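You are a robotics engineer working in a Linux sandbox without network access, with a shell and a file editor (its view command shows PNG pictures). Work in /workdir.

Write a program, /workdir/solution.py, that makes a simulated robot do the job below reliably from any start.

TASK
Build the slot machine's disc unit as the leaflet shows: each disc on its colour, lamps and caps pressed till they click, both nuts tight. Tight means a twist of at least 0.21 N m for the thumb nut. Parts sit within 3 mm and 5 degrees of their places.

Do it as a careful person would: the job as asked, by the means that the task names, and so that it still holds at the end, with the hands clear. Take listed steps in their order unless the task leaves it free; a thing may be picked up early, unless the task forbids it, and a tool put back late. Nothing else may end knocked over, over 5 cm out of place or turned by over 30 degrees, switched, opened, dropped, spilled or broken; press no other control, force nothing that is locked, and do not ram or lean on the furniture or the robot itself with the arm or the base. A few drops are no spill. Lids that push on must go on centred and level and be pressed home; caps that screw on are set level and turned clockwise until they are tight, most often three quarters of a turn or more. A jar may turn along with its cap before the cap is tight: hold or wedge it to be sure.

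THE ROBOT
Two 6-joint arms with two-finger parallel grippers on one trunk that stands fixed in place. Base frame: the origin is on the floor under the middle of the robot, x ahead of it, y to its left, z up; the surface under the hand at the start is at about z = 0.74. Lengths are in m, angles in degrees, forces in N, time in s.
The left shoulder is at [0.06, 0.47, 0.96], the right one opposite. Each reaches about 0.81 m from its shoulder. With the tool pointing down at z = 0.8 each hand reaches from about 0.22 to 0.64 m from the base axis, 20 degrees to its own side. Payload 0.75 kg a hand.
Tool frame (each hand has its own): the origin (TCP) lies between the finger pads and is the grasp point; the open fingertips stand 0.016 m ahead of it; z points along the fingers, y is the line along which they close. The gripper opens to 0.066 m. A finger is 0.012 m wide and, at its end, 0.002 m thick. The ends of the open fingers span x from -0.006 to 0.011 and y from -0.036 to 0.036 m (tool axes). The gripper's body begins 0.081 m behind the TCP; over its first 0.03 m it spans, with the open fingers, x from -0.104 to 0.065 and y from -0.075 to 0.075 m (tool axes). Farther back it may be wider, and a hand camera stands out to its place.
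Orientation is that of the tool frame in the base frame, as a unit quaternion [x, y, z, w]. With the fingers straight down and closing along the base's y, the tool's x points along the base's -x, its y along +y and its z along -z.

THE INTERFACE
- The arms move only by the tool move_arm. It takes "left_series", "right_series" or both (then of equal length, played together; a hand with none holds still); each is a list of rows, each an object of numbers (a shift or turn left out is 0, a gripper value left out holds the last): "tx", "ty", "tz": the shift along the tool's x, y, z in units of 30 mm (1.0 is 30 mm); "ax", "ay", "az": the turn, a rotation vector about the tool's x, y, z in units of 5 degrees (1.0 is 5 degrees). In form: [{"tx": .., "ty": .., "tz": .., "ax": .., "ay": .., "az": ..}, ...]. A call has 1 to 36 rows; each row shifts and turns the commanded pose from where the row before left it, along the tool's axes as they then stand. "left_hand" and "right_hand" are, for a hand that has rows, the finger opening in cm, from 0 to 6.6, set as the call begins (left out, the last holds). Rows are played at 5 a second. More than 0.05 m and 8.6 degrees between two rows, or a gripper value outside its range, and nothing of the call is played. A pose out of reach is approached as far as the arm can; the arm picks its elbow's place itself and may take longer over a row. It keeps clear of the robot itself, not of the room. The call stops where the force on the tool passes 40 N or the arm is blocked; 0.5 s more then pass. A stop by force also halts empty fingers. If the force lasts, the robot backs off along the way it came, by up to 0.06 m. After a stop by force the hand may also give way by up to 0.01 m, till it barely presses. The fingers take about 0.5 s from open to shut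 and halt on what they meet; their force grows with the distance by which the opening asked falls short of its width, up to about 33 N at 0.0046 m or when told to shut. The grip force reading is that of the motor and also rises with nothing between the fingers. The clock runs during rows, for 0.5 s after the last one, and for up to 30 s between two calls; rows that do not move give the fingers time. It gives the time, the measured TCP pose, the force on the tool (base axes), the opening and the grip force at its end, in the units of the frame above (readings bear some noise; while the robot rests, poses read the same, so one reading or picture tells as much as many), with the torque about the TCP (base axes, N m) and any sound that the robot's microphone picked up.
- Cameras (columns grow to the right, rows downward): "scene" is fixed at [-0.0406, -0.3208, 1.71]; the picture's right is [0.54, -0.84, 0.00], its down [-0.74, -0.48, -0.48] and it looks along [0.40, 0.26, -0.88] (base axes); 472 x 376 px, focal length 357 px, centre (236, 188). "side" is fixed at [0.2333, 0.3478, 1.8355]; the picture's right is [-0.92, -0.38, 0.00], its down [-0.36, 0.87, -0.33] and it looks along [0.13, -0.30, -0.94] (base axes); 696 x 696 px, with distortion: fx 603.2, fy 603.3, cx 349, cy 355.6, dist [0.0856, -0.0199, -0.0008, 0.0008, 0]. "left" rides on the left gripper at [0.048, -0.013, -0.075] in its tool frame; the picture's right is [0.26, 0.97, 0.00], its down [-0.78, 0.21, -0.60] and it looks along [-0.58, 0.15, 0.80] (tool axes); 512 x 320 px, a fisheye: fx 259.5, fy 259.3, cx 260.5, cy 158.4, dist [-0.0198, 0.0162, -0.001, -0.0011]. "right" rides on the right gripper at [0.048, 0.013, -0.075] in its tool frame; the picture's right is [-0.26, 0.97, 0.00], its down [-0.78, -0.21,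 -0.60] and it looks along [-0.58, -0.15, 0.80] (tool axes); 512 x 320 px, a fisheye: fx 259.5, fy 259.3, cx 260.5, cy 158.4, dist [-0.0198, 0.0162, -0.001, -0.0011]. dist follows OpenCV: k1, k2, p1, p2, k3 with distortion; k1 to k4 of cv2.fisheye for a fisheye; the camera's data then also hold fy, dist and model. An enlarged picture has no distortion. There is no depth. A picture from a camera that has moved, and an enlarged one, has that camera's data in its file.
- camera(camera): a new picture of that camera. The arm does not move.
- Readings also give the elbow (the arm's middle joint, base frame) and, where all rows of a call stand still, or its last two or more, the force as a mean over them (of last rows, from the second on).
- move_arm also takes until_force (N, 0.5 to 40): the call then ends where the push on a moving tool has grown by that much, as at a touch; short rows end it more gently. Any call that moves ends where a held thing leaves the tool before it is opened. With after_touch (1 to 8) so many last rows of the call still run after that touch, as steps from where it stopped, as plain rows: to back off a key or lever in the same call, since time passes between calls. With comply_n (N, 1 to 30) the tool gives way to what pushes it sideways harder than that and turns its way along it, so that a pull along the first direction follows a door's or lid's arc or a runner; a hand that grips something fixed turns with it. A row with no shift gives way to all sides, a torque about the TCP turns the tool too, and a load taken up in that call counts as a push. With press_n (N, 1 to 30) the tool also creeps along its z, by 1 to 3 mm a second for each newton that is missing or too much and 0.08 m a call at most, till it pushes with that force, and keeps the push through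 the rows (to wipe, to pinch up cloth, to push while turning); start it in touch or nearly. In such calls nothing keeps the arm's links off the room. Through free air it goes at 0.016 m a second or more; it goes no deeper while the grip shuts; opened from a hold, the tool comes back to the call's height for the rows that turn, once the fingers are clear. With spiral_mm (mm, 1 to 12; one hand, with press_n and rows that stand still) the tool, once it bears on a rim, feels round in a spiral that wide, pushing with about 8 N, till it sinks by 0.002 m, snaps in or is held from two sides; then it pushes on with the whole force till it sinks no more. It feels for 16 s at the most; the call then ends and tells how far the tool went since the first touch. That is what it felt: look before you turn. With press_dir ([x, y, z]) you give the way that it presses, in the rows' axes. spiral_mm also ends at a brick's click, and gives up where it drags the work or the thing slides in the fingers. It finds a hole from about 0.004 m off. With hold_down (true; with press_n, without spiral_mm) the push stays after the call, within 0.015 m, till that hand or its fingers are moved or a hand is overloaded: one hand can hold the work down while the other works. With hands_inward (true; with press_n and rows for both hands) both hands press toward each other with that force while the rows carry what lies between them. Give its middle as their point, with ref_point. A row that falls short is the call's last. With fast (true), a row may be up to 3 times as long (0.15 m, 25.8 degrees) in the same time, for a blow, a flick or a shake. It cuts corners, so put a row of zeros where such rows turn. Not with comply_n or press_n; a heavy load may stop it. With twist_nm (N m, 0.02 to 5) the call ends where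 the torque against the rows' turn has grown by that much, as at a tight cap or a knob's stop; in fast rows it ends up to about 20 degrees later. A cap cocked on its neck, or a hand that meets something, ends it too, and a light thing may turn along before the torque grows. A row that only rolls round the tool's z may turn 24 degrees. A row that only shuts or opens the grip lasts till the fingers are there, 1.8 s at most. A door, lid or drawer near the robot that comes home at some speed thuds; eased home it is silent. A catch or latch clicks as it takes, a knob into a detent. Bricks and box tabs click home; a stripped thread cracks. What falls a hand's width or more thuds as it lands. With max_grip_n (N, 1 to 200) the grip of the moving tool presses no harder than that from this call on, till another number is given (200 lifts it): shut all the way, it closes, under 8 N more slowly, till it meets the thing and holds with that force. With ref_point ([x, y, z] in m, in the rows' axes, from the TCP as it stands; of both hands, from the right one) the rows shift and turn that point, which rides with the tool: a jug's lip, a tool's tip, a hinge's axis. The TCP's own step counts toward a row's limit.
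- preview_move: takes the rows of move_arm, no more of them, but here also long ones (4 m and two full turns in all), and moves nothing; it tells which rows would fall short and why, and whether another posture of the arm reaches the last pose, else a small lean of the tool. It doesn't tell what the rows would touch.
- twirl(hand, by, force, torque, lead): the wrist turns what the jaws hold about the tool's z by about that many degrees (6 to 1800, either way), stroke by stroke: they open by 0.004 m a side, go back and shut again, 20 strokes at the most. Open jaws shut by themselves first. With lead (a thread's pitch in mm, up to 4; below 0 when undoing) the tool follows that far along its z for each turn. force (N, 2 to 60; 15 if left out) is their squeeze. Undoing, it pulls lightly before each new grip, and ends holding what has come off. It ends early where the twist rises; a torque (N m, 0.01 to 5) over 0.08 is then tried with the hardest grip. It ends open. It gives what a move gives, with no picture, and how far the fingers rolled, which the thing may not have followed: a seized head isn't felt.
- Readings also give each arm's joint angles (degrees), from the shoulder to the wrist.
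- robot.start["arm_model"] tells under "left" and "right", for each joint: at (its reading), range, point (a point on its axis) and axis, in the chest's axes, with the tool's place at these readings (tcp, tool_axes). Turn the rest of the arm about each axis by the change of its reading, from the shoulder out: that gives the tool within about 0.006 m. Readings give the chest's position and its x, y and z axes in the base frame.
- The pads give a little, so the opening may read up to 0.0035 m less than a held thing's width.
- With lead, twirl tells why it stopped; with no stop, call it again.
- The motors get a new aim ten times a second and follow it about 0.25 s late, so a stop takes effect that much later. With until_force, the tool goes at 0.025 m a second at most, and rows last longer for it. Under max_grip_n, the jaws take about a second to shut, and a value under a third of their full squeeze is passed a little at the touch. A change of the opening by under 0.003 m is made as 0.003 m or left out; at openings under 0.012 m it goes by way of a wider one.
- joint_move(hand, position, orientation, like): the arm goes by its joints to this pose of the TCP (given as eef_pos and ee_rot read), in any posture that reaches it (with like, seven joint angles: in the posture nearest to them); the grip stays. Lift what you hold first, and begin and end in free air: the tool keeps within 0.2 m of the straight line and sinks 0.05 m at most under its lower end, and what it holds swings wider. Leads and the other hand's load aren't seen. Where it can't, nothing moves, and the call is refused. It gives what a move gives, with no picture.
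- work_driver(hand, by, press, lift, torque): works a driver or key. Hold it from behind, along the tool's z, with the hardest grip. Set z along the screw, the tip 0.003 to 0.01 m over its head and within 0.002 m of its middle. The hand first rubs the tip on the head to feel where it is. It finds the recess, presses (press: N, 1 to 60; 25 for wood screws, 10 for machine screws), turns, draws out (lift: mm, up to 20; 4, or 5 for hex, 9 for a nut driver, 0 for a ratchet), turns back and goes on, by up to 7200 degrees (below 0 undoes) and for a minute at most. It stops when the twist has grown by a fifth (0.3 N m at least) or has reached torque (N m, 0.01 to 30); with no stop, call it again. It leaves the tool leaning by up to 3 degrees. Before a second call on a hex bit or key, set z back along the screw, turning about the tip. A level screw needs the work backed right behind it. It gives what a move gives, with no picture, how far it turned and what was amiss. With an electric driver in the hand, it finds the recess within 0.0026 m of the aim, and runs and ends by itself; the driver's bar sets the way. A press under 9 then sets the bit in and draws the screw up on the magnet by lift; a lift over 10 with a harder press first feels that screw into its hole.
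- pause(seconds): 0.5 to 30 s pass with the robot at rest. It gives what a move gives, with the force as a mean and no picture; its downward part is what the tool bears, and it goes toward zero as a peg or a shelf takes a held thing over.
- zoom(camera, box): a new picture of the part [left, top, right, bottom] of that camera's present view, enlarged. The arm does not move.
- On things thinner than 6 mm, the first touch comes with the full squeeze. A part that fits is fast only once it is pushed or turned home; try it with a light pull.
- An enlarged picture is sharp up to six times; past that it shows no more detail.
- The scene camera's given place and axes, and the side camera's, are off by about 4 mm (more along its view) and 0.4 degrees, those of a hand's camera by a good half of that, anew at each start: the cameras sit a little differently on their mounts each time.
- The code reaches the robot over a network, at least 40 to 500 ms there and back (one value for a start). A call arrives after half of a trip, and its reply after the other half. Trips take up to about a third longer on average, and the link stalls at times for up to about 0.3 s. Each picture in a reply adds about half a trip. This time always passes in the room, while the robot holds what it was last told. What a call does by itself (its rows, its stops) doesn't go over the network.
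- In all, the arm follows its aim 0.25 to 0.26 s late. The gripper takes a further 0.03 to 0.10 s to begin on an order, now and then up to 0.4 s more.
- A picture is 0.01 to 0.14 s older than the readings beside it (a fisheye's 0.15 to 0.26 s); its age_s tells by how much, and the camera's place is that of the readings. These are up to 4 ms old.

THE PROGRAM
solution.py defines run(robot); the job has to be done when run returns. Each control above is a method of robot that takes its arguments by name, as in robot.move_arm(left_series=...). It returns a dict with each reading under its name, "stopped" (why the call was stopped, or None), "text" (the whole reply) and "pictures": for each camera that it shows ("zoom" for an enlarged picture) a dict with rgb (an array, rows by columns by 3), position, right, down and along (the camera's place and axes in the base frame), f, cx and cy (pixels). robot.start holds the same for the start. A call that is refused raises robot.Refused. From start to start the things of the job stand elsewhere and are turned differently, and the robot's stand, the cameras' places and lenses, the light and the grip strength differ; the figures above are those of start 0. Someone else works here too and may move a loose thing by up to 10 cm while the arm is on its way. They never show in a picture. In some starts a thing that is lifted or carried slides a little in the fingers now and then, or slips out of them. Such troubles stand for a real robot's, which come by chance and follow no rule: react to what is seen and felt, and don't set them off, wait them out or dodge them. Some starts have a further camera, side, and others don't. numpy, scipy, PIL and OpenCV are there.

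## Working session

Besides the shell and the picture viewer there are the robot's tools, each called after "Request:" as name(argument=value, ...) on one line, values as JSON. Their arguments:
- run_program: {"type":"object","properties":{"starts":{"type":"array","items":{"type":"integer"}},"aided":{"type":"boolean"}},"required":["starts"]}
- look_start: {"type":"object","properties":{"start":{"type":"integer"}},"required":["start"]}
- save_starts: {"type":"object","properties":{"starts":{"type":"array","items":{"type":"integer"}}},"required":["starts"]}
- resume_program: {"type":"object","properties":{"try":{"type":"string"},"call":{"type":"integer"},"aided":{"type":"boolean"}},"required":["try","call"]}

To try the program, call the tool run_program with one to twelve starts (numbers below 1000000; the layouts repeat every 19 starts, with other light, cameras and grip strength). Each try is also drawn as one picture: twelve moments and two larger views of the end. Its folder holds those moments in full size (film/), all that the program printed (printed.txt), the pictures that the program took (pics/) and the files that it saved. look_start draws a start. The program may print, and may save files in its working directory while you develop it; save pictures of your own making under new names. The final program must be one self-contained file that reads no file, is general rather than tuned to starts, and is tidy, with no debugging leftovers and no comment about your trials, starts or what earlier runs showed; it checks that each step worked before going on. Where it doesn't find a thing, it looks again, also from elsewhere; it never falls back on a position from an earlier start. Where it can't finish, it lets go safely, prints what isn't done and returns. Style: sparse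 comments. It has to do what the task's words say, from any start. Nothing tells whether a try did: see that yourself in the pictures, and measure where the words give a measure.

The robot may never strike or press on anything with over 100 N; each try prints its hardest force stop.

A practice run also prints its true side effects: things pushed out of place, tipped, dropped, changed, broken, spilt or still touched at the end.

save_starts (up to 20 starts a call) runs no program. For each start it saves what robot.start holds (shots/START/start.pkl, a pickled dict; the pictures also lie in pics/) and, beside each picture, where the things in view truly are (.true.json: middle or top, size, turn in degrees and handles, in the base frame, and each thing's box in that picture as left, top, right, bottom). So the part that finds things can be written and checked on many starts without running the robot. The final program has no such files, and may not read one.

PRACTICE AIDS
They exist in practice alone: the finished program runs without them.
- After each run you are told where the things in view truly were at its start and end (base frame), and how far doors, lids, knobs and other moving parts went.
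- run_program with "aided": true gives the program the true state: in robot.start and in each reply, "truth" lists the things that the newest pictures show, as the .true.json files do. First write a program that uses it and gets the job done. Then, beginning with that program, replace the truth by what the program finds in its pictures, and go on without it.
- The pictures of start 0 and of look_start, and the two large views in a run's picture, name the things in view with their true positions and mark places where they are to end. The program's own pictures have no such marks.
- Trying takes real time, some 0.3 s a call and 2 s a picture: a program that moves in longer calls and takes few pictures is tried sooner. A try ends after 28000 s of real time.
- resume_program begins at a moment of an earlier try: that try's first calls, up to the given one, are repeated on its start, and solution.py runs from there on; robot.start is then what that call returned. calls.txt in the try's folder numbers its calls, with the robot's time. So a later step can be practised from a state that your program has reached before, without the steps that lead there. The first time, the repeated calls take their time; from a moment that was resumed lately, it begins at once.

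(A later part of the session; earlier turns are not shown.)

View /tmp/v.png

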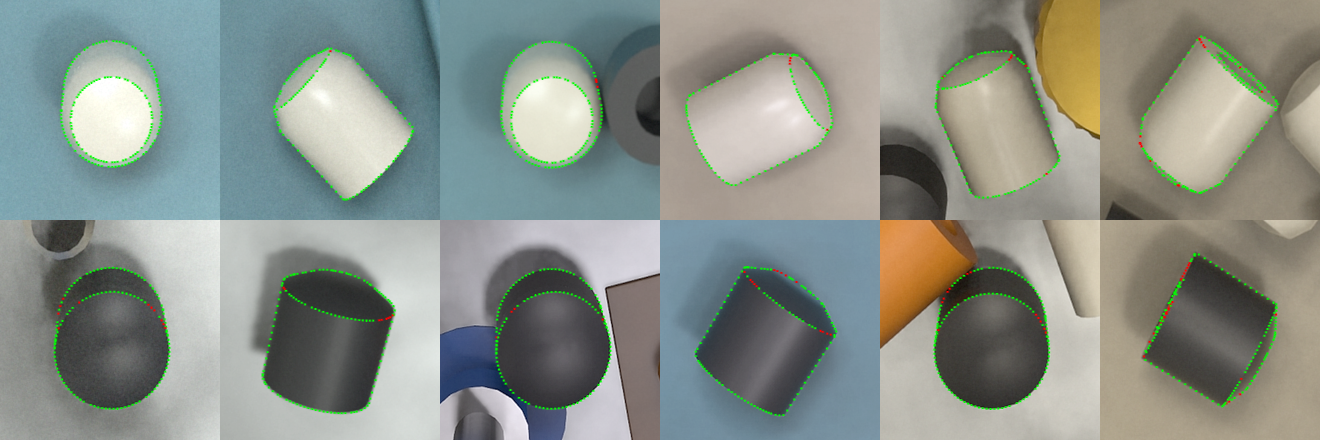

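```bash
cd /workdir && wc -l src/*.py && cat src/1_geom.py
```

```text
  113 src/1_geom.py
  312 src/2_vision.py
  195 src/3_world.py
  265 src/4_arm.py
  126 src/5_find.py
   79 src/6_plan.py
  599 src/7_job.py
  111 src/dev.py
   93 src/fit0.py
   37 src/kin0.py
   32 src/vis0.py
 1962 total
"""Builds the slot machine's disc unit: lamps, discs, hub caps, spacers, window bar, thumb nuts.

Outlines of the parts are fitted to the pictures. One Kalman filter takes these fits and
estimates the places of the parts together with the errors of the arms and cameras.
"""
from contextlib import suppress
from functools import cached_property
from itertools import chain, permutations, product
from types import SimpleNamespace

import cv2
import numpy as np
from numpy.linalg import inv, norm
from scipy.ndimage import maximum_filter1d
from scipy.spatial import ConvexHull
from scipy.spatial.transform import Rotation

MM, DEG = 1e-3, np.pi / 180
UP = np.array([0., 0., 1.])


class Failed(Exception):
    pass


# ---------------------------------------------------------------- geometry

def ry(a):
    c, s = np.cos(a), np.sin(a)
    return np.array([[c, 0, s], [0, 1, 0], [-s, 0, c]])


def rz(a):
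    c, s = np.cos(a), np.sin(a)
    return np.array([[c, -s, 0], [s, c, 0], [0, 0, 1]])


def pose(R=None, p=(0, 0, 0)):
    T = np.eye(4)
    T[:3, 3] = p
    if R is not None:
        T[:3, :3] = R
    return T


def turn(v):
    return cv2.Rodrigues(np.array(v, float))[0]


def rotvec(R):
    return Rotation.from_matrix(R).as_rotvec()


def move(x):
    return pose(turn(x[3:6]), x[:3])


def twist(T):
    return np.r_[T[:3, 3], rotvec(T[:3, :3])]


def apply(T, points):
    return np.asarray(points) @ T[:3, :3].T + T[:3, 3]


def raised(T, by):
    return pose(p=UP * by) @ T


def blend(A, B, share):
    return A @ move(twist(inv(A) @ B) * share)


def unit(v):
    return v / (norm(v, axis=-1, keepdims=True) + 1e-12)


def wrap(a):
    return (a + np.pi) % (2 * np.pi) - np.pi


def heading(v):
    return np.arctan2(v[1], v[0])


def lean(T):
    return np.arccos(np.clip(T[2, 2], -1, 1))


def swing(a, b):
    """The least rotation that takes direction a to direction b."""
    axis = np.cross(a, b)
    return turn(unit(axis) * np.arctan2(norm(axis), a @ b))


def adjoint(T):
    R = T[:3, :3]
    return np.block([[R, np.cross(T[:3, 3], R.T).T], [np.zeros((3, 3)), R]])


def ring(radius, z, n=24):
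    a = np.linspace(0, 2 * np.pi, n, endpoint=False)
    return np.c_[radius * np.cos(a), radius * np.sin(a), z + 0 * a]


def sigmas(mm, deg):
    return np.r_[np.ones(3) * mm * MM, np.ones(3) * deg * DEG]


def spread(mm, deg):
    return np.diag(sigmas(mm, deg) ** 2)
```

```bash
cd /workdir && cat src/2_vision.py
```

```text
# ---------------------------------------------------------------- shapes (mm)

class Shape:
    """Edges and solids of a thing. An edge's tone is +1 where it is brighter outside."""

    def __init__(self):
        self.curves, self.rods, self.boxes, self.profile = [], [], [], []

    @staticmethod
    def _segment(a, b, tone=0):
        a, b = np.array(a, float), np.array(b, float)
        n = int(np.clip(norm(b - a), 8, 90))
        t = (np.arange(n)[:, None] + .5) / n
        return (a + t * (b - a)) * MM, np.tile(unit(b - a), (n, 1)), tone

    def line(self, a, b, tone=0):
        self.curves.append(self._segment(a, b, tone))
        return self

    def circle(self, x, y, z, r, tone=0):
        a = np.linspace(0, 2 * np.pi, int(np.clip(r * 8, 12, 160)), endpoint=False)
        c, s = np.cos(a), np.sin(a)
        self.curves.append((np.c_[x + r * c, y + r * s, z + 0 * a] * MM, np.c_[-s, c, 0 * a], tone))
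        return self

    def rect(self, x, y, z, a, b):
        corners = [(x - a, y - b, z), (x + a, y - b, z), (x + a, y + b, z), (x - a, y + b, z)]
        for i in range(4):
            self.line(corners[i - 1], corners[i])
        return self

    def rod(self, x, y, r, z0, z1, outlined=True):
        self.rods.append((x, y, r, z0, z1, outlined))
        return self

    def peg(self, x, y, z0, top, chamfer):
        self.rod(x, y, 3.97, z0, top - chamfer).circle(x, y, top - chamfer, 3.97)
        return self.circle(x, y, top, 3.97 - chamfer)

    def turned(self, *profile):
        """A convex body round the z axis, by r, z and whether that corner shows other than in silhouette."""
        self.profile = profile
        return self

    def box(self, low, high):
        self.boxes.append((np.array(low), np.array(high)))
        return self

    def edges(self, eye):
        curves = list(self.curves)
        for x, y, r, z0, z1, outlined in self.rods:
            d = eye[:2] / MM - (x, y)
            if outlined and norm(d) > 1.3 * r:
                for sign in (1, -1):
                    a = heading(d) + sign * np.arccos(r / norm(d))
                    p = (x + r * np.cos(a), y + r * np.sin(a))
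                    curves.append(self._segment((*p, z0), (*p, z1)))
        out, below = ring(1, 0, 90), None
        for (r0, z0, crisp), (r1, z1, _) in zip(self.profile, self.profile[1:]):
            facing = (out @ eye / MM - r0) * (z1 - z0) > (r1 - r0) * (eye[2] / MM - z0)
            curves += [self._segment(r0 * v + z0 * UP, r1 * v + z1 * UP) for v in out[facing != np.roll(facing, 1)]]
            if r0:
                seen = out[facing | below if crisp else facing != below]
                curves.append(((r0 * seen + z0 * UP) * MM, seen @ rz(np.pi / 2).T, 0))
            below = facing
        points, tangents, tones = zip(*curves)
        group = np.repeat(np.arange(len(curves)), [len(p) for p in points])
        return np.vstack(points), np.vstack(tangents), np.array(tones)[group], group

    def hides(self, eye, points, grow=-.08):
        P = points / MM
        D = eye / MM - P
        D[np.abs(D) < 1e-9] = 1e-9
        hidden = np.zeros(len(P), bool)
        a = (D[:, :2] ** 2).sum(1)
        for x, y, r, z0, z1, _ in self.rods:
            o = P[:, :2] - (x, y)
            b = (o * D[:, :2]).sum(1)
            h = b * b - a * ((o * o).sum(1) - (r + grow) ** 2)
            root = np.sqrt(np.maximum(h, 0))
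            t0, t1 = np.sort([(z0 - grow - P[:, 2]) / D[:, 2], (z1 + grow - P[:, 2]) / D[:, 2]], 0)
            hidden |= (np.maximum((-b - root) / a, t0).clip(0) < np.minimum((root - b) / a, t1).clip(max=1))
        for low, high in self.boxes:
            t0, t1 = np.sort([(low - grow - P) / D, (high + grow - P) / D], 0)
            hidden |= t0.max(1).clip(0) < t1.min(1).clip(max=1)
        return hidden

    def distance(self, points):
        """How near the points come to the solids, or to the room under them."""
        P = points / MM
        gaps = [(norm(P[:, :2] - (x, y), axis=1) - r, P[:, 2] - top) for x, y, r, _, top, _ in self.rods]
        gaps += [(norm((P - P.clip(low, high))[:, :2], axis=1), P[:, 2] - high[2]) for low, high in self.boxes]
        return norm(np.maximum(gaps, 0), axis=1).min() * MM


TABLE_Z, TRAY_Z, REST_Z, PLATE_Z = .74, .744, .754, .772
AXLE_X, AXLE_Y, PIN_Y, STUD_X = (-110, 0, 110), 2.65, -31.35, 185
AXLE_TOP, PIN_TOP, STUD_TOP, STUD_SHOULDER, COLLAR_TOP, PAD_TOP = 50.3, 9.8, 46.6, 35, 10.55, 1.2


def chassis_shape():
    shape = Shape().rect(0, 0, 0, 199.6, 64.9).box((-199, -64, -8), (199, 64, -1))
    for x in AXLE_X:
        shape.circle(x, AXLE_Y, .74, 14.54).circle(x, AXLE_Y, COLLAR_TOP, 7.93)
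        shape.rod(x, AXLE_Y, 7.93, 0, COLLAR_TOP).peg(x, AXLE_Y, COLLAR_TOP, AXLE_TOP, 1.2)
        shape.rect(x, PIN_Y, PAD_TOP, 15.15, 10.11).peg(x, PIN_Y, PAD_TOP, PIN_TOP, 1.2)
        for dx, dy in product((-15.51, 15.51), repeat=2):
            shape.circle(x + dx, AXLE_Y + dy, .8, 2.96)
    for x in (-STUD_X, STUD_X):
        shape.peg(x, PIN_Y, 0, STUD_TOP, 1)
    return shape


def disc_shape():
    shape = Shape().circle(0, 0, 14.7, 47.28, 1).circle(0, 0, 14.7, 48.2, -1).circle(0, 0, 14.7, 50)
    shape.rod(0, 0, 50, 10, 14.7, False).rod(0, 0, 12.02, 14.7, 30).circle(0, 0, 14.7, 12.02)
    return shape.circle(0, 0, 30, 12.02).circle(0, 0, 30, 4.28)


def bar_shape():
    shape = Shape().rect(0, 0, 6, 200, 17.97).rect(0, 0, 0, 200, 17.97)
    for x, r in ((-STUD_X, 4.77), (-110, 12.4), (0, 12.4), (110, 12.4), (STUD_X, 4.77)):
        shape.circle(x, 0, 6, r)
    return shape.box((-200, -17.97, 0), (200, 17.97, 6))


def domed_shape(*dome):
    (r, wall, _), top = dome[0], dome[-1][1]
    return Shape().rod(0, 0, r, 0, wall, False).turned((0, 0, 0), (4.3, 0, 1), (r, 0, 1), *dome, (0, top, 0))


def tube_shape(r, wall, top_r, top):
    shape = Shape().circle(0, 0, 0, r).rod(0, 0, r, 0, wall).circle(0, 0, top, top_r)
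    return shape.circle(0, 0, 0, 4.37).circle(0, 0, top, 4.37)


def nut_shape():
    shape = tube_shape(7.76, 5, 13.1, 14.6).circle(0, 0, 5, 13.1)
    return shape.rod(0, 0, 13.1, 5, 14.6, False).rod(0, 0, 13.6, 6.6, 13, False)


def finger_shape(opening):
    shape = Shape()
    for sign in (1, -1):
        def at(x, y, z):
            return x, sign * (opening / MM / 2 + y), z
        shape.line(at(12.25, 11.6, -4), at(8.25, 2.8, 16), sign)
        shape.line(at(8.25, -.1, 16), at(-1.35, -.1, 16), sign)
        shape.line(at(-1.35, -.1, 16), at(-8.6, 1.9, -4), sign)
    return shape


FINGER_SOLIDS = [ConvexHull(np.array(corners) * MM).equations for corners in (
    [(8.3, 0, 16), (-1.4, 0, 16), (8.3, 2.8, 16), (-1.4, 2.8, 16), (12.3, 11.6, -4),
     (24.4, 13, -40), (29, 5.5, -42), (-22, 5.7, -42), (-17, 13, -40)],
    [(27, 5, -41), (32, 4.5, -49), (32, 23, -47), (26, 29, -59), (30, 5, -70), (25, 35, -75),
     (-22, 5.7, -42), (-30, 7, -70), (-20, 30, -60)])]


class Kind:
    """rim: height of its widest outline; hold: of the grip; size: the length that tells its distance."""

    def __init__(self, name, shape, count=0, ground=TRAY_Z, **mm):
        self.name, self.shape, self.count, self.ground = name, shape, count, ground
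        vars(self).update({key: value * MM for key, value in mm.items()})


CHASSIS = Kind('chassis', chassis_shape(), 1, PLATE_Z, radius=210, height=50, rim=0, size=60)
BAR = Kind('bar', bar_shape(), 1, REST_Z, radius=200, height=6, rim=6, size=15, width=36, hold=3)
DISC = Kind('disc', disc_shape(), 3, TABLE_Z, radius=50, height=30, rim=14.7, size=30, width=24, hold=23.5)
LAMP = Kind('lamp', domed_shape((7.5, 14, 0), (6, 16.8, 1), (3, 18, 0)), 3,
            radius=7.5, height=18, rim=14, size=7, width=15, hold=11)
CAP = Kind('cap', domed_shape((8.47, 14.05, 1), (4.5, 16, 0)), 3,
           radius=8.5, height=16, rim=14, size=7, width=17, hold=9.5)
SPACER = Kind('spacer', tube_shape(8.98, 28.05, 8.98, 28.05), 2, radius=9, height=28, rim=28, size=9, width=18, hold=19)
NUT = Kind('nut', nut_shape(), 2, radius=13.5, height=15, rim=14.6, size=10, width=28, hold=9)
REST = Kind('rest', Shape().box((-151, -10, -14), (151, 10, -6)).box((-151, -35, -14), (-139, 35, -1))
            .box((139, -35, -14), (151, 35, -1)), radius=155)
STAND_X = .18
STAND = Shape().box((-500, -600, 790), (STAND_X / MM, 600, 833))
for base_y in (-470, 470):
    STAND.rod(60, base_y, 100, 833, 850).rod(60, base_y, 70, 850, 1000)


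# ---------------------------------------------------------------- pictures

class View:
    def __init__(self, camera, picture):
        self.camera, self.rgb = camera, picture['rgb']
        self.f = np.array([picture['f'], picture.get('fy', picture['f'])])
        self.centre = np.array([picture['cx'], picture['cy']]) - .5
        self.model, self.dist = picture.get('model'), picture.get('dist')
        axes = np.column_stack([picture['right'], picture['down'], picture['along']])
        self.read = pose(turn(rotvec(axes)), picture['position'])
        self.image = cv2.GaussianBlur(self.rgb.astype(np.float32), (0, 0), .7)
        self.size = np.array(self.rgb.shape[1::-1])

    @cached_property
    def grain(self):
        return grain(self.image)

    def pose(self):
        return self.camera.eye(self.read)

    def project(self, P):
        if self.model == 'fisheye':
            r = np.hypot(P[..., 0], P[..., 1]) + 1e-12
            t = np.arctan2(r, P[..., 2])
            xy = P[..., :2] * (t * np.polyval([*self.dist[::-1], 1], t * t) / r)[..., None]
        else:
            xy = P[..., :2] / np.maximum(P[..., 2:], 1e-3)
            if self.dist is not None:
                q = (xy ** 2).sum(-1, keepdims=True).clip(max=1.5)
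                xy = xy * (1 + q * (self.dist[0] + q * self.dist[1]))
        return xy * self.f + self.centre

    def pixels(self, points):
        return self.project(apply(inv(self.pose()), points))

    def inside(self, uv, margin=3):
        return ((uv > margin) & (uv < self.size - 1 - margin)).all(-1)

    def sample(self, uv, how=cv2.INTER_LINEAR):
        uv = uv.astype(np.float32)
        return cv2.remap(self.image, uv[..., 0], uv[..., 1], how, borderMode=cv2.BORDER_REPLICATE)


def visible_edges(view, shape, M, blocked):
    eye = inv(M)[:3, 3]
    P, D, tone, group = shape.edges(eye)
    seen = apply(M, P)
    uv = view.project(seen)
    i = np.flatnonzero((seen[:, 2] > .01) & view.inside(uv))
    i = i[np.unique(np.c_[group[i], uv[i] // 4] @ (1e6, 1e3, 1), return_index=True)[1]]
    i = i[~shape.hides(eye, P[i])]
    if blocked and len(i):
        i = i[~blocked(seen[i])]
    along = unit(view.project(apply(M, P[i] + D[i] * 1e-4)) - uv[i])
    return P[i], uv[i], np.c_[-along[:, 1], along[:, 0]], tone[i], group[i]


def nearest_edges(view, uv, normal, tone, reach):
    """Offset along each normal to the most likely edge, and how clear that edge is."""
    t = np.arange(-reach - 1, reach + 1.01, .5)
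    across = uv[:, None] + t[:, None] * normal[:, None]
    along = np.c_[-normal[:, 1], normal[:, 0]][:, None]
    profile = sum(view.sample(across + k * along, cv2.INTER_CUBIC) for k in (-1.5, 0, 1.5)) / 3
    change = profile[:, 2:] - profile[:, :-2]
    grey = change.mean(2)
    slope = np.sqrt(grey ** 2 + 2 * change.var(2))
    mid = slope[:, 1:-1]
    strength = mid / (1 + .012 * profile[:, 2:-2].mean(2))
    peak = (mid > slope[:, :-2]) & (mid >= slope[:, 2:]) & (strength > 1)
    peak &= grey[:, 1:-1] * tone[:, None] >= 0
    score = peak * np.sqrt(np.abs(strength)) * np.exp(-1.5 * (t[2:-2] / reach) ** 2)
    k, row = score.argmax(1), np.arange(len(uv))
    a, b, c = slope[row, k], slope[row, k + 1], slope[row, k + 2]
    offset = t[k + 2] + .25 * np.clip((a - c) / np.minimum(a - 2 * b + c, -1e-6), -1, 1)
    return offset, (score[row, k] > 0) * np.minimum(strength[row, k] / 4, 1)


def grain(image):
    """The direction of the edge at each pixel, as cosine and sine of twice its normal's angle."""
    smooth = cv2.GaussianBlur(image, (0, 0), 1.2)
    gx, gy = (cv2.Sobel(smooth, cv2.CV_32F, *d, scale=1 / 8) for d in ((1, 0), (0, 1)))
    xx, xy, yy = (gx * gx).mean(2), (gx * gy).mean(2), (gy * gy).mean(2)
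    total = xx + yy + (1.5 + .015 * smooth.mean(2)) ** 2
    return (xx - yy) / total, 2 * xy / total


def best_shift(view, uv, normal, reach):
    """The shift in the picture that lays the outline best onto edges of its own direction."""
    A, B = (np.pad(g, reach) for g in view.grain)
    n, total = 2 * reach + 1, 0
    for (u, v), (x, y) in zip(np.rint(uv).astype(int), normal.tolist()):
        total = total + A[v:v + n, u:u + n] * (x * x - y * y) + B[v:v + n, u:u + n] * (2 * x * y)
    far = np.linspace(-1, 1, n) ** 2
    v, u = np.unravel_index((total * (1 - .1 * (far[:, None] + far))).argmax(), (n, n))
    return np.array([u, v]) - reach


def fit_outline(view, shape, M0, cov, blocked=None, search=0, start=np.zeros(6)):
    """Fits the pose M0 @ move(x) of a shape in the camera; x has the prior covariance cov."""
    x, prior = start, inv(cov)
    for step, reach in enumerate((12, 8, 6, 4, 3, 2.5) if search else (6, 4, 3, 2.5)):
        P, uv, normal, tone, group = visible_edges(view, shape, M0 @ move(x), blocked)
        if len(P) < 12:
            return SimpleNamespace(score=0, count=0, total=len(P))
        if search and not step:
            uv = uv + best_shift(view, uv, normal, int(search))
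        miss, clear = nearest_edges(view, uv, normal, tone, reach)
        goal = uv + miss[:, None] * normal
        soft = reach / 3.5
        trust = clear / (1 + np.bincount(group, clear)[group] / 15) * min(1, (.7 / soft) ** 2) / .4 ** 2
        for _ in range(4):
            at = view.project(apply(M0 @ move(x), P))
            J = np.column_stack([((view.project(apply(M0 @ move(x + e * 1e-6), P)) - at) * normal).sum(1)
                                 for e in np.eye(6)]) / 1e-6
            weight = trust / (1 + (miss / soft) ** 2) ** 2
            info = J.T @ (J * weight[:, None]) + prior
            miss = ((goal - at) * normal).sum(1)
            dx = np.linalg.solve(info, J.T @ (weight * miss) - prior @ x)
            x, miss = x + dx, miss - J @ dx
    good = (clear > .35) & (np.abs(miss) < 1)
    return SimpleNamespace(x=x, M=M0 @ move(x), cov=inv(info), score=good.mean(), count=good.sum(),
                           total=len(P), surprise=np.sqrt(x @ prior @ x), uv=at, good=good)


def sound(fit, score=.6, count=25):
    return fit.score >= score and fit.count >= count * (.6 if fit.score > .85 else 1) and fit.surprise < 7
```

```bash
cd /workdir && cat src/3_world.py src/4_arm.py
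```

```text
# ---------------------------------------------------------------- what is where

class World:
    """The robot's latest readings and a Kalman filter over arms, cameras and things."""

    def __init__(self, robot):
        self.robot, self.reading = robot, robot.start
        self.x, self.P = np.zeros(0), np.zeros((0, 0))
        self.things, self.clicks = [], 0

    def do(self, control, **arguments):
        reply = getattr(self.robot, control)(**arguments)
        self.clicks += any(word in str(reply.get('heard')) for word in ('snap', 'click'))
        if 'left_eef_pos' in reply:
            self.reading = reply
        return reply

    def all(self, kind):
        return [thing for thing in self.things if thing.kind is kind]

    def slots(self, sigma):
        first = len(self.x)
        self.x = np.r_[self.x, np.zeros(len(sigma))]
        self.P = np.pad(self.P, (0, len(sigma)))
        self.P[first:, first:] = np.diag(np.square(sigma))
        return list(range(first, len(self.x)))

    def loosen(self, slots, sigma):
        self.P[slots, slots] += np.square(sigma)

    def sensitivity(self, function, slots):
        """The pose that function gives, and how it changes with the filter's state."""
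        T = function()
        H, back = np.zeros((6, len(self.x))), inv(T)
        for i in set(slots):
            self.x[i] += 1e-6
            D = back @ function()
            self.x[i] -= 1e-6
            H[:, i] = D[(0, 1, 2, 2, 0, 1), (3, 3, 3, 1, 2, 0)] / 1e-6
        return T, H

    def near(self, point, but):
        return [thing for thing in self.things
                if thing is not but and norm((thing.place() - point)[:2]) < thing.kind.radius + .15]

    def room(self, points, but=None):
        gaps = [thing.distance(points) for thing in self.near(points.mean(0), but)]
        return min(gaps + [STAND.distance(points) - .003])

    def blocker(self, view, but=None):
        eye = view.pose()
        others = [(t.kind.shape, inv(t.pose()) @ eye) for t in self.things if t is not but]

        def blocked(points):
            hidden = view.camera.hides(points)
            for shape, T in others:
                hidden |= shape.hides(T[:3, 3], apply(T, points), .25)
            return hidden
        return blocked

    def match(self, view, thing, doubt=None, blocked=True):
        """Fits a thing to a picture; doubt is how far it may have moved unseen."""
        M0, H = self.sensitivity(lambda: inv(view.pose()) @ thing.pose(), view.camera.slots + thing.chain())
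        A = adjoint(inv(M0))
        slop = A @ spread(*view.camera.slop) @ A.T * (1 if view.dist is None else 30)
        P = visible_edges(view, thing.kind.shape, M0, None)[0]
        if len(P) < 12:
            return SimpleNamespace(score=0, count=0, total=0)
        sight = P.mean(0) - inv(M0)[:3, 3]
        slop[:3, :3] += np.outer(sight, sight) * (.2 * norm(sight) / view.f[0] / thing.kind.size) ** 2
        doubt = np.zeros(6) if doubt is None else doubt
        S = H @ self.P @ H.T + slop + np.diag(doubt ** 2)
        at = view.project(apply(M0, P))
        J = np.stack([view.project(apply(M0 @ move(e * 1e-6), P)) - at for e in np.eye(6)], -1) / 1e-6
        root = np.linalg.cholesky(S)
        shift = norm(J.mean(0) @ root, 2)
        # A shift is found by search; other large changes of the outline get starts of their own.
        _, size, ways = np.linalg.svd((J - J.mean(0)).reshape(-1, 6) @ root / np.sqrt(len(P)), False)
        starts = [np.zeros(6)] + [sign * root @ way for way in ways[size > 3][:3] for sign in (1.2, -1.2)]
        search = min(3.5 * shift, 110) if shift > 2 else 0
        hidden = self.blocker(view, thing) if blocked else None
        best = None
        for start in starts:
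            fit = fit_outline(view, thing.kind.shape, M0, S, hidden, search, start)
            if best is None or fit.score * fit.count > best.score * best.count:
                best = fit
            if best.score > .85 and best.count > 40:
                break
        vars(best).update(view=view, thing=thing, M0=M0, H=H, S=S, slop=slop, doubt=doubt)
        return best

    def accept(self, fit):
        self.loosen(fit.thing.slots, fit.doubt)
        gain = self.P @ fit.H.T @ inv(fit.S)
        wanted = fit.x - fit.slop @ np.linalg.solve(fit.S, fit.x)
        self.x += gain @ fit.x
        for _ in range(2):
            self.x += gain @ (wanted - twist(inv(fit.view.pose() @ fit.M0) @ fit.thing.pose()))
        self.P -= gain @ (fit.S - fit.cov) @ gain.T
        self.P = (self.P + self.P.T) / 2
        for thing in self.things:
            thing.fold()

    def see(self, view, thing, *doubts, score=.6, count=25, blocked=True):
        """Whether the thing is found, with one doubt after another; None if too little of it is in view."""
        for doubt in doubts or [None]:
            fit = self.match(view, thing, doubt, blocked)
            if sound(fit, score, count):
                self.accept(fit)
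                return True
            if fit.total < count or sound(fit, score, 0):
                return None
        return False


class Thing:
    """A rigid thing that stands in the room, or rides on a parent: a hand or the chassis."""

    def __init__(self, world, kind, parent=None, colour=None):
        self.world, self.kind, self.T, self.parent, self.colour = world, kind, pose(), parent, colour
        self.slots = world.slots(sigmas(.05, .02))

    def __str__(self):
        return f'{self.colour} {self.kind.name}' if self.colour else self.kind.name

    def local(self):
        return self.T @ move(self.world.x[self.slots])

    def pose(self):
        return self.parent.pose() @ self.local() if self.parent else self.local()

    def place(self):
        return self.pose()[:3, 3]

    def distance(self, points):
        return self.kind.shape.distance(apply(inv(self.pose()), points))

    def hides(self, eye, points):
        back = inv(self.pose())
        return self.kind.shape.hides(apply(back, eye), apply(back, points), 1)

    def chain(self):
        return self.slots + (self.parent.chain() if self.parent else [])

    def fold(self):
        self.T = self.local()
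        self.world.x[self.slots] = 0

    def reset(self, T, sigma, parent=None):
        world = self.world
        self.T, self.parent = T, parent
        world.x[self.slots] = world.P[self.slots] = world.P[:, self.slots] = 0
        world.loosen(self.slots, sigma)

    def attach(self, parent, sigma):
        world = self.world
        T, H = world.sensitivity(lambda: inv(parent.pose()) @ self.pose() if parent else self.pose(),
                                 self.chain() + (parent.chain() if parent else []))
        F = np.eye(len(world.x))
        F[self.slots] = H
        world.P = F @ world.P @ F.T
        self.T, self.parent = T, parent
        world.x[self.slots] = 0
        world.loosen(self.slots, sigma)


class Camera:
    slop = .3, .03

    def __init__(self, world, name, sigma=sigmas((4, 4, 8), .4)):
        self.world, self.name = world, name
        self.slots = world.slots(sigma)
        self.lens = View(self, world.robot.start['pictures'][name])

    def eye(self, read=None):
        return self.lens.read @ move(self.world.x[self.slots])

    def hides(self, points):
        return np.zeros(len(points), bool)

    def picture(self):
        return View(self, self.world.do('camera', camera=self.name)['pictures'][self.name])

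    def zoom(self, middle, side):
        side = int(min(side, *self.lens.size))
        left, top = np.clip(np.asarray(middle) - side / 2, 0, self.lens.size - side).astype(int).tolist()
        reply = self.world.do('zoom', camera=self.name, box=[left, top, left + side, top + side])
        return View(self, reply['pictures']['zoom'])

    def look_at(self, point, radius):
        p = apply(inv(self.eye()), point)
        side = 2 * self.lens.f[0] * np.arctan(radius / norm(p))
        return self.zoom(self.lens.project(p), max(side, self.lens.size.max() / 6))


# ---------------------------------------------------------------- arms

UPPER, CROOK, FORE, HAND = np.hypot(.3, .06), np.arctan2(.06, .3), .3, .2
PAD, AXIS_PAD = np.array([[3.5, 0, 11.5], [.5, 0, 11.5]]) * MM
CLEAR_Z, WIDE = .89, .066
LOWEST, HIGHEST = np.array([[-170, -100, 8, -150, 12, -166], [170, 68, 172, 150, 120, 166]]) * DEG
MIRROR = np.array([-1, 1, 1, -1, 1, -1])
WAY = np.array([1, 1, 1, 1, -1, 1])
RUN_UP = np.array([1.1, 2.2, 1.8, .8, .3, 1]) * DEG * WAY
GIVE_PER_NM = np.array([.55, .235, .225, .6, .42, 0]) * DEG
FINGER_POINTS = np.vstack([np.linspace(a, b, 5) for line in (
    [(8.3, 2.8, 16), (12.3, 11.6, -4), (24.4, 13, -40), (32, 23, -47), (26, 29, -59), (25, 35, -75)],
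    [(3.5, 2.8, 16), (3.5, 11.6, -4), (3.5, 13, -40), (3, 29, -59)],
    [(-1.4, 2.8, 16), (-6, 11.6, -4), (-17, 13, -40), (-20, 29, -59), (-20, 35, -75)],
    [(8.3, 0, 16), (18, 2.5, -12), (32, 4.5, -49)],
    [(-1.4, 0, 16), (-12, 2.5, -12), (-22, 5.7, -42), (-30, 7, -70)]) for a, b in zip(line, line[1:])]) * MM
BODY_POINTS = np.array([*product((-104, -60, -20, 20), range(-75, 76, 15), [-81]),
                        *product([66], range(-36, 37, 9), [-62, -80])]) * MM


def hand_points(opening):
    finger = FINGER_POINTS + (0, opening / 2, 0)
    return np.vstack([finger, finger * (1, -1, 1), BODY_POINTS])


def forward(q):
    """Tool pose, from the shoulder, for six joint angles."""
    R = rz(q[0]) @ ry(q[1])
    elbow = R @ (.06, 0, .3)
    R = R @ ry(q[2])
    wrist = elbow + R[:, 2] * FORE
    R = R @ rz(q[3]) @ ry(q[4]) @ rz(q[5])
    return pose(R, wrist + R[:, 2] * HAND)


def inverse(T):
    wrist = T[:3, 3] - T[:3, 2] * HAND
    bend = np.arccos(np.clip((wrist @ wrist - UPPER ** 2 - FORE ** 2) / (2 * UPPER * FORE), -1, .999))
    q0 = heading(wrist)
    q1 = (np.arctan2(norm(wrist[:2]), wrist[2]) - CROOK
          - np.arctan2(FORE * np.sin(bend), UPPER + FORE * np.cos(bend)))
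    M = (rz(q0) @ ry(q1 + bend + CROOK)).T @ T[:3, :3]
    return np.array([q0, q1, bend + CROOK, heading(M[:, 2]), lean(M), np.arctan2(M[2, 1], -M[2, 0])])


def tool_at(point, yaw, tilt=0., pad=PAD):
    """Tool pose with the pads at point; by tilt the fingers point from straight down toward yaw."""
    R = rz(yaw) @ ry(np.pi - tilt)
    return pose(R, point - R @ pad)


def about(point, R):
    return pose(R, point - R @ point)


def rows_between(A, B, n=None):
    x = twist(inv(A) @ B)
    n = n or int(max(norm(x[:3]) / .04, norm(x[3:]) / (8 * DEG))) + 1
    return [dict(zip(('tx', 'ty', 'tz', 'ax', 'ay', 'az'),
                     np.r_[turn(-x[3:] * i / n) @ x[:3] / n / .03, x[3:] / n / (5 * DEG)].tolist()))
            for i in range(n)]


def play(aims, rest=1, **options):
    """Sends each arm through its list of joint commands, all arms in step."""
    world = next(iter(aims)).world
    rows = {arm: [] for arm in aims}
    for step in zip(*aims.values()):
        n = max(len(rows_between(forward(arm.aim), forward(q))) for arm, q in zip(aims, step))
        for arm, q in zip(aims, step):
            rows[arm] += rows_between(forward(arm.aim), forward(q), n)
            arm.aim = q
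    for first in range(0, max(map(len, rows.values())) + rest, 36):
        series = {arm.name + '_series': (rows[arm] + [{}] * rest)[first:first + 36] for arm in aims}
        reply = world.do('move_arm', **series, **options)
        if reply['stopped'] or 'out of reach' in reply['text']:
            for arm in aims:
                arm.aim = arm.joints()
                arm.relax()
            return False
    return True


def glide(aims, n):
    """A short move that ends softly."""
    if len(aims) == 1:
        return all(arm.jump(q) for arm, q in aims.items())
    shares = (1 - np.cos(np.linspace(0, np.pi, n + 1)[1:])) / 2
    return play({arm: [arm.aim + (q - arm.aim) * s for s in shares] for arm, q in aims.items()}, 0)


def approach(goals, rise, tolerance, tries=5):
    """Comes down on goals {arm: (pose, point of the tool)} till each point is near enough.

    The joints stick, and jump when nudged. So each try takes a run-up, always from the same side.
    """
    for i in range(tries):
        over = {arm: arm.lead(arm.solve(raised(T, rise)), WAY) for arm, (T, _) in goals.items()}
        glide({arm: q - RUN_UP for arm, q in over.items()}, 3)
        glide(over, 4)
        free = {arm: arm['force'] for arm in goals}
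        glide({arm: arm.lead(arm.solve(T), WAY) for arm, (T, _) in goals.items()}, 5)
        for arm, (T, _) in goals.items():
            if (arm.pose() - T)[2, 3] > .003 and norm(arm['force'] - free[arm]) > 6:
                raise Failed(f'something is in the way of the {arm.name} hand')
            arm.trail += np.clip(arm.solve(T) - arm.joints(), -.6 * DEG, .6 * DEG) / (1.4 + .6 * i)
        if all(arm.miss(*goal) < tolerance * (1 + .15 * i) for arm, goal in goals.items()):
            return True
    return False


def sink(depths):
    return glide({arm: arm.aim + arm.solve(raised(arm.pose(), -depth)) - arm.joints()
                  for arm, depth in depths.items()}, 4)


class Arm(Camera):
    """An arm with its hand camera. Poses are true ones unless they are called commands."""
    slop = .15, .05

    def __init__(self, world, name):
        super().__init__(world, name, np.r_[sigmas(2.5, .25), np.array([1, .6, .6, 3, 2, 3]) * DEG,
                                            sigmas((2.5, 2.5, 4), .25)])
        self.sign = 1 if name == 'left' else -1
        self.shoulder = np.array([.06, .47 * self.sign, .96])
        side = self.sign
        self.seat = pose(turn(rotvec([[.256 * side, -.7756, -.577], [.9667, .2054 * side, .1527 * side],
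                                      [0, -.5968, .8023]])), (.0473, -.0126 * side, -.0752))
        self.home = tool_at(np.array([.33, .42 * side, 1]), -.2 * side)
        self.other = self.load = self.parsed = None
        self.aim, self.trail, self.tilt = self.joints(), np.zeros(6), 0
        self.fingers = Thing(world, Kind('fingers', None, size=30), self)

    def __getitem__(self, key):
        return np.array(self.world.reading[f'{self.name}_{key}'])

    def chain(self):
        return self.slots

    def joints(self):
        if self.parsed is not self.world.reading:
            self.parsed = self.world.reading
            self.q = inverse(pose(Rotation.from_quat(self['ee_rot']).as_matrix(), self['eef_pos'] - self.shoulder))
        return self.q

    def base(self):
        return pose(p=self.shoulder) @ move(self.world.x[self.slots[:6]])

    def pose(self, q=None):
        return self.base() @ forward((self.joints() if q is None else q) + self.world.x[self.slots[6:12]])

    def solve(self, T):
        return inverse(inv(self.base()) @ T) - self.world.x[self.slots[6:12]]

    def mount(self):
        return self.seat @ move(self.world.x[self.slots[12:]])

    def eye(self, read=None):
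        q = None if read is None else inverse(pose(p=-self.shoulder) @ read @ inv(self.seat))
        return self.pose(q) @ self.mount()

    def hides(self, points):
        hidden = np.zeros(len(points), bool)
        for sign, faces in product((1, -1), FINGER_SOLIDS):
            T = pose(np.diag([1, sign, 1]), (0, -self['grip_width'] / 2, 0)) @ self.mount()
            here = apply(T, points) @ faces[:, :3].T + faces[:, 3] - .6 * MM
            there = faces[:, :3] @ T[:3, 3] + faces[:, 3] - .6 * MM
            t = here / (here - there + 1e-15)
            hidden |= np.where(here > there, t, 0).max(1).clip(0) < np.where(here > there, 1, t).min(1).clip(max=1)
        return hidden

    def stretch(self, T):
        return norm(apply(T, (0, 0, -HAND)) - self.base()[:3, 3])

    def bearing(self, point):
        return heading(point - self.shoulder)

    def miss(self, T, point):
        return norm((apply(T, point) - apply(self.pose(), point)) * (1, 1, .4))

    def lead(self, q, way):
        """The command under which the joints, turning that way, get to q."""
        reach = norm(forward(q)[:2, 3])
        sag = np.array([0, -2.4 * reach, -.45, 0, 0, 0])
        friction = np.array([.27, .3 + .95 * reach, .45, .1, .1, .18])
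        return q + (sag + friction * way) * DEG + self.trail

    def jump(self, q, or_rows=True):
        T = forward(q)
        like = np.insert(q * (MIRROR if self.sign > 0 else 1) / DEG, 2, 0)
        try:
            reply = self.world.do('joint_move', hand=self.name, position=(T[:3, 3] + self.shoulder).tolist(),
                                  orientation=Rotation.from_matrix(T[:3, :3]).as_quat().tolist(), like=like.tolist())
        except self.world.robot.Refused:
            return or_rows and play({self: [q]})
        self.aim = self.joints() if reply['stopped'] else q
        return not reply['stopped']

    def relax(self):
        self.jump(self.lead(self.joints(), 0), or_rows=False)

    def pushing(self, force):
        """What a command needs in addition, for the tool to push straight down."""
        q = self.joints()
        lever = np.array([apply(self.pose(q + e * 1e-6) - self.pose(q), PAD)[2] for e in np.eye(6)]) / 1e-6
        return -GIVE_PER_NM * lever * force

    def bear(self, force):
        return self.jump(self.lead(self.joints(), WAY) + self.pushing(force))

    def path(self, poses):
        qs = np.array([self.joints()] + [self.solve(T) for T in poses])
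        ways = np.clip(np.diff(qs, axis=0) / (.3 * DEG), -1, 1)
        return [self.lead(qs[0], ways[0])] + [self.lead(q, way) for q, way in zip(qs[1:], ways)]

    def go(self, *poses, opening=None):
        options = {} if opening is None else {self.name + '_hand': min(opening * 100, 6.6)}
        return play({self: self.path(poses)}, **options)

    def in_reach(self, T, stretch=.59):
        inward = unit((self.shoulder - T[:3, 3]) * (1, 1, 0))
        return pose(p=inward * max(0, self.stretch(T) - stretch)) @ T

    def clear_height(self, T):
        """How high the tool passes over a spot; a load is carried no higher than it need be."""
        if not self.load:
            return CLEAR_Z
        points = apply(T, np.vstack([hand_points(self.load.kind.width),
                                     apply(self.load.local(), ring(self.load.kind.radius, 0))])) - UP * T[2, 3]
        return next((z for z in np.arange(.8, CLEAR_Z, .01) if self.world.room(points + UP * z, self.load) > .018),
                    CLEAR_Z)

    def lift(self, by):
        return self.go(raised(self.pose(), by / 3), self.in_reach(raised(self.pose(), by), .6))

    def travel(self, T, opening=None):
        """Up, over everything on the way, and down to T."""
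        here, way = self.pose(), []
        if norm((here - T)[:2, 3]) > .015 or norm(twist(inv(here) @ T)[3:]) > .2:
            qa, qb = self.solve(here), self.solve(T)
            n = int(max(norm((here - T)[:3, 3]) / .03, np.abs(qa - qb).max() / (7 * DEG))) + 1
            way = [self.pose(q) for q in np.linspace(qa, qb, n + 1)]
            heights = maximum_filter1d([self.clear_height(W) for W in way], 3)
            way = [self.in_reach(raised(W, max(0, z - W[2, 3]))) for W, z in zip(way, heights)]
        if not self.go(*way, T, opening=opening):
            raise Failed(f'the {self.load} has slipped' if self.load and not self.holds()
                         else f'the {self.name} arm was stopped on its way')

    def retire(self):
        if norm((self.pose() - self.home)[:3, 3]) > .1:
            self.travel(self.home)

    def holds(self):
        return abs(self['grip_width'] + .0015 - self.load.kind.width) < .0035

    def twist(self):
        return self['moment'] @ -self.pose()[:3, 2]

    def grip(self, opening, force=200, rest=4):
        return play({self: []}, rest, max_grip_n=force, **{self.name + '_hand': min(opening * 100, 6.6)})

    def glance(self, side=260):
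        return self.zoom((self.lens.centre[0], 0), side)
```

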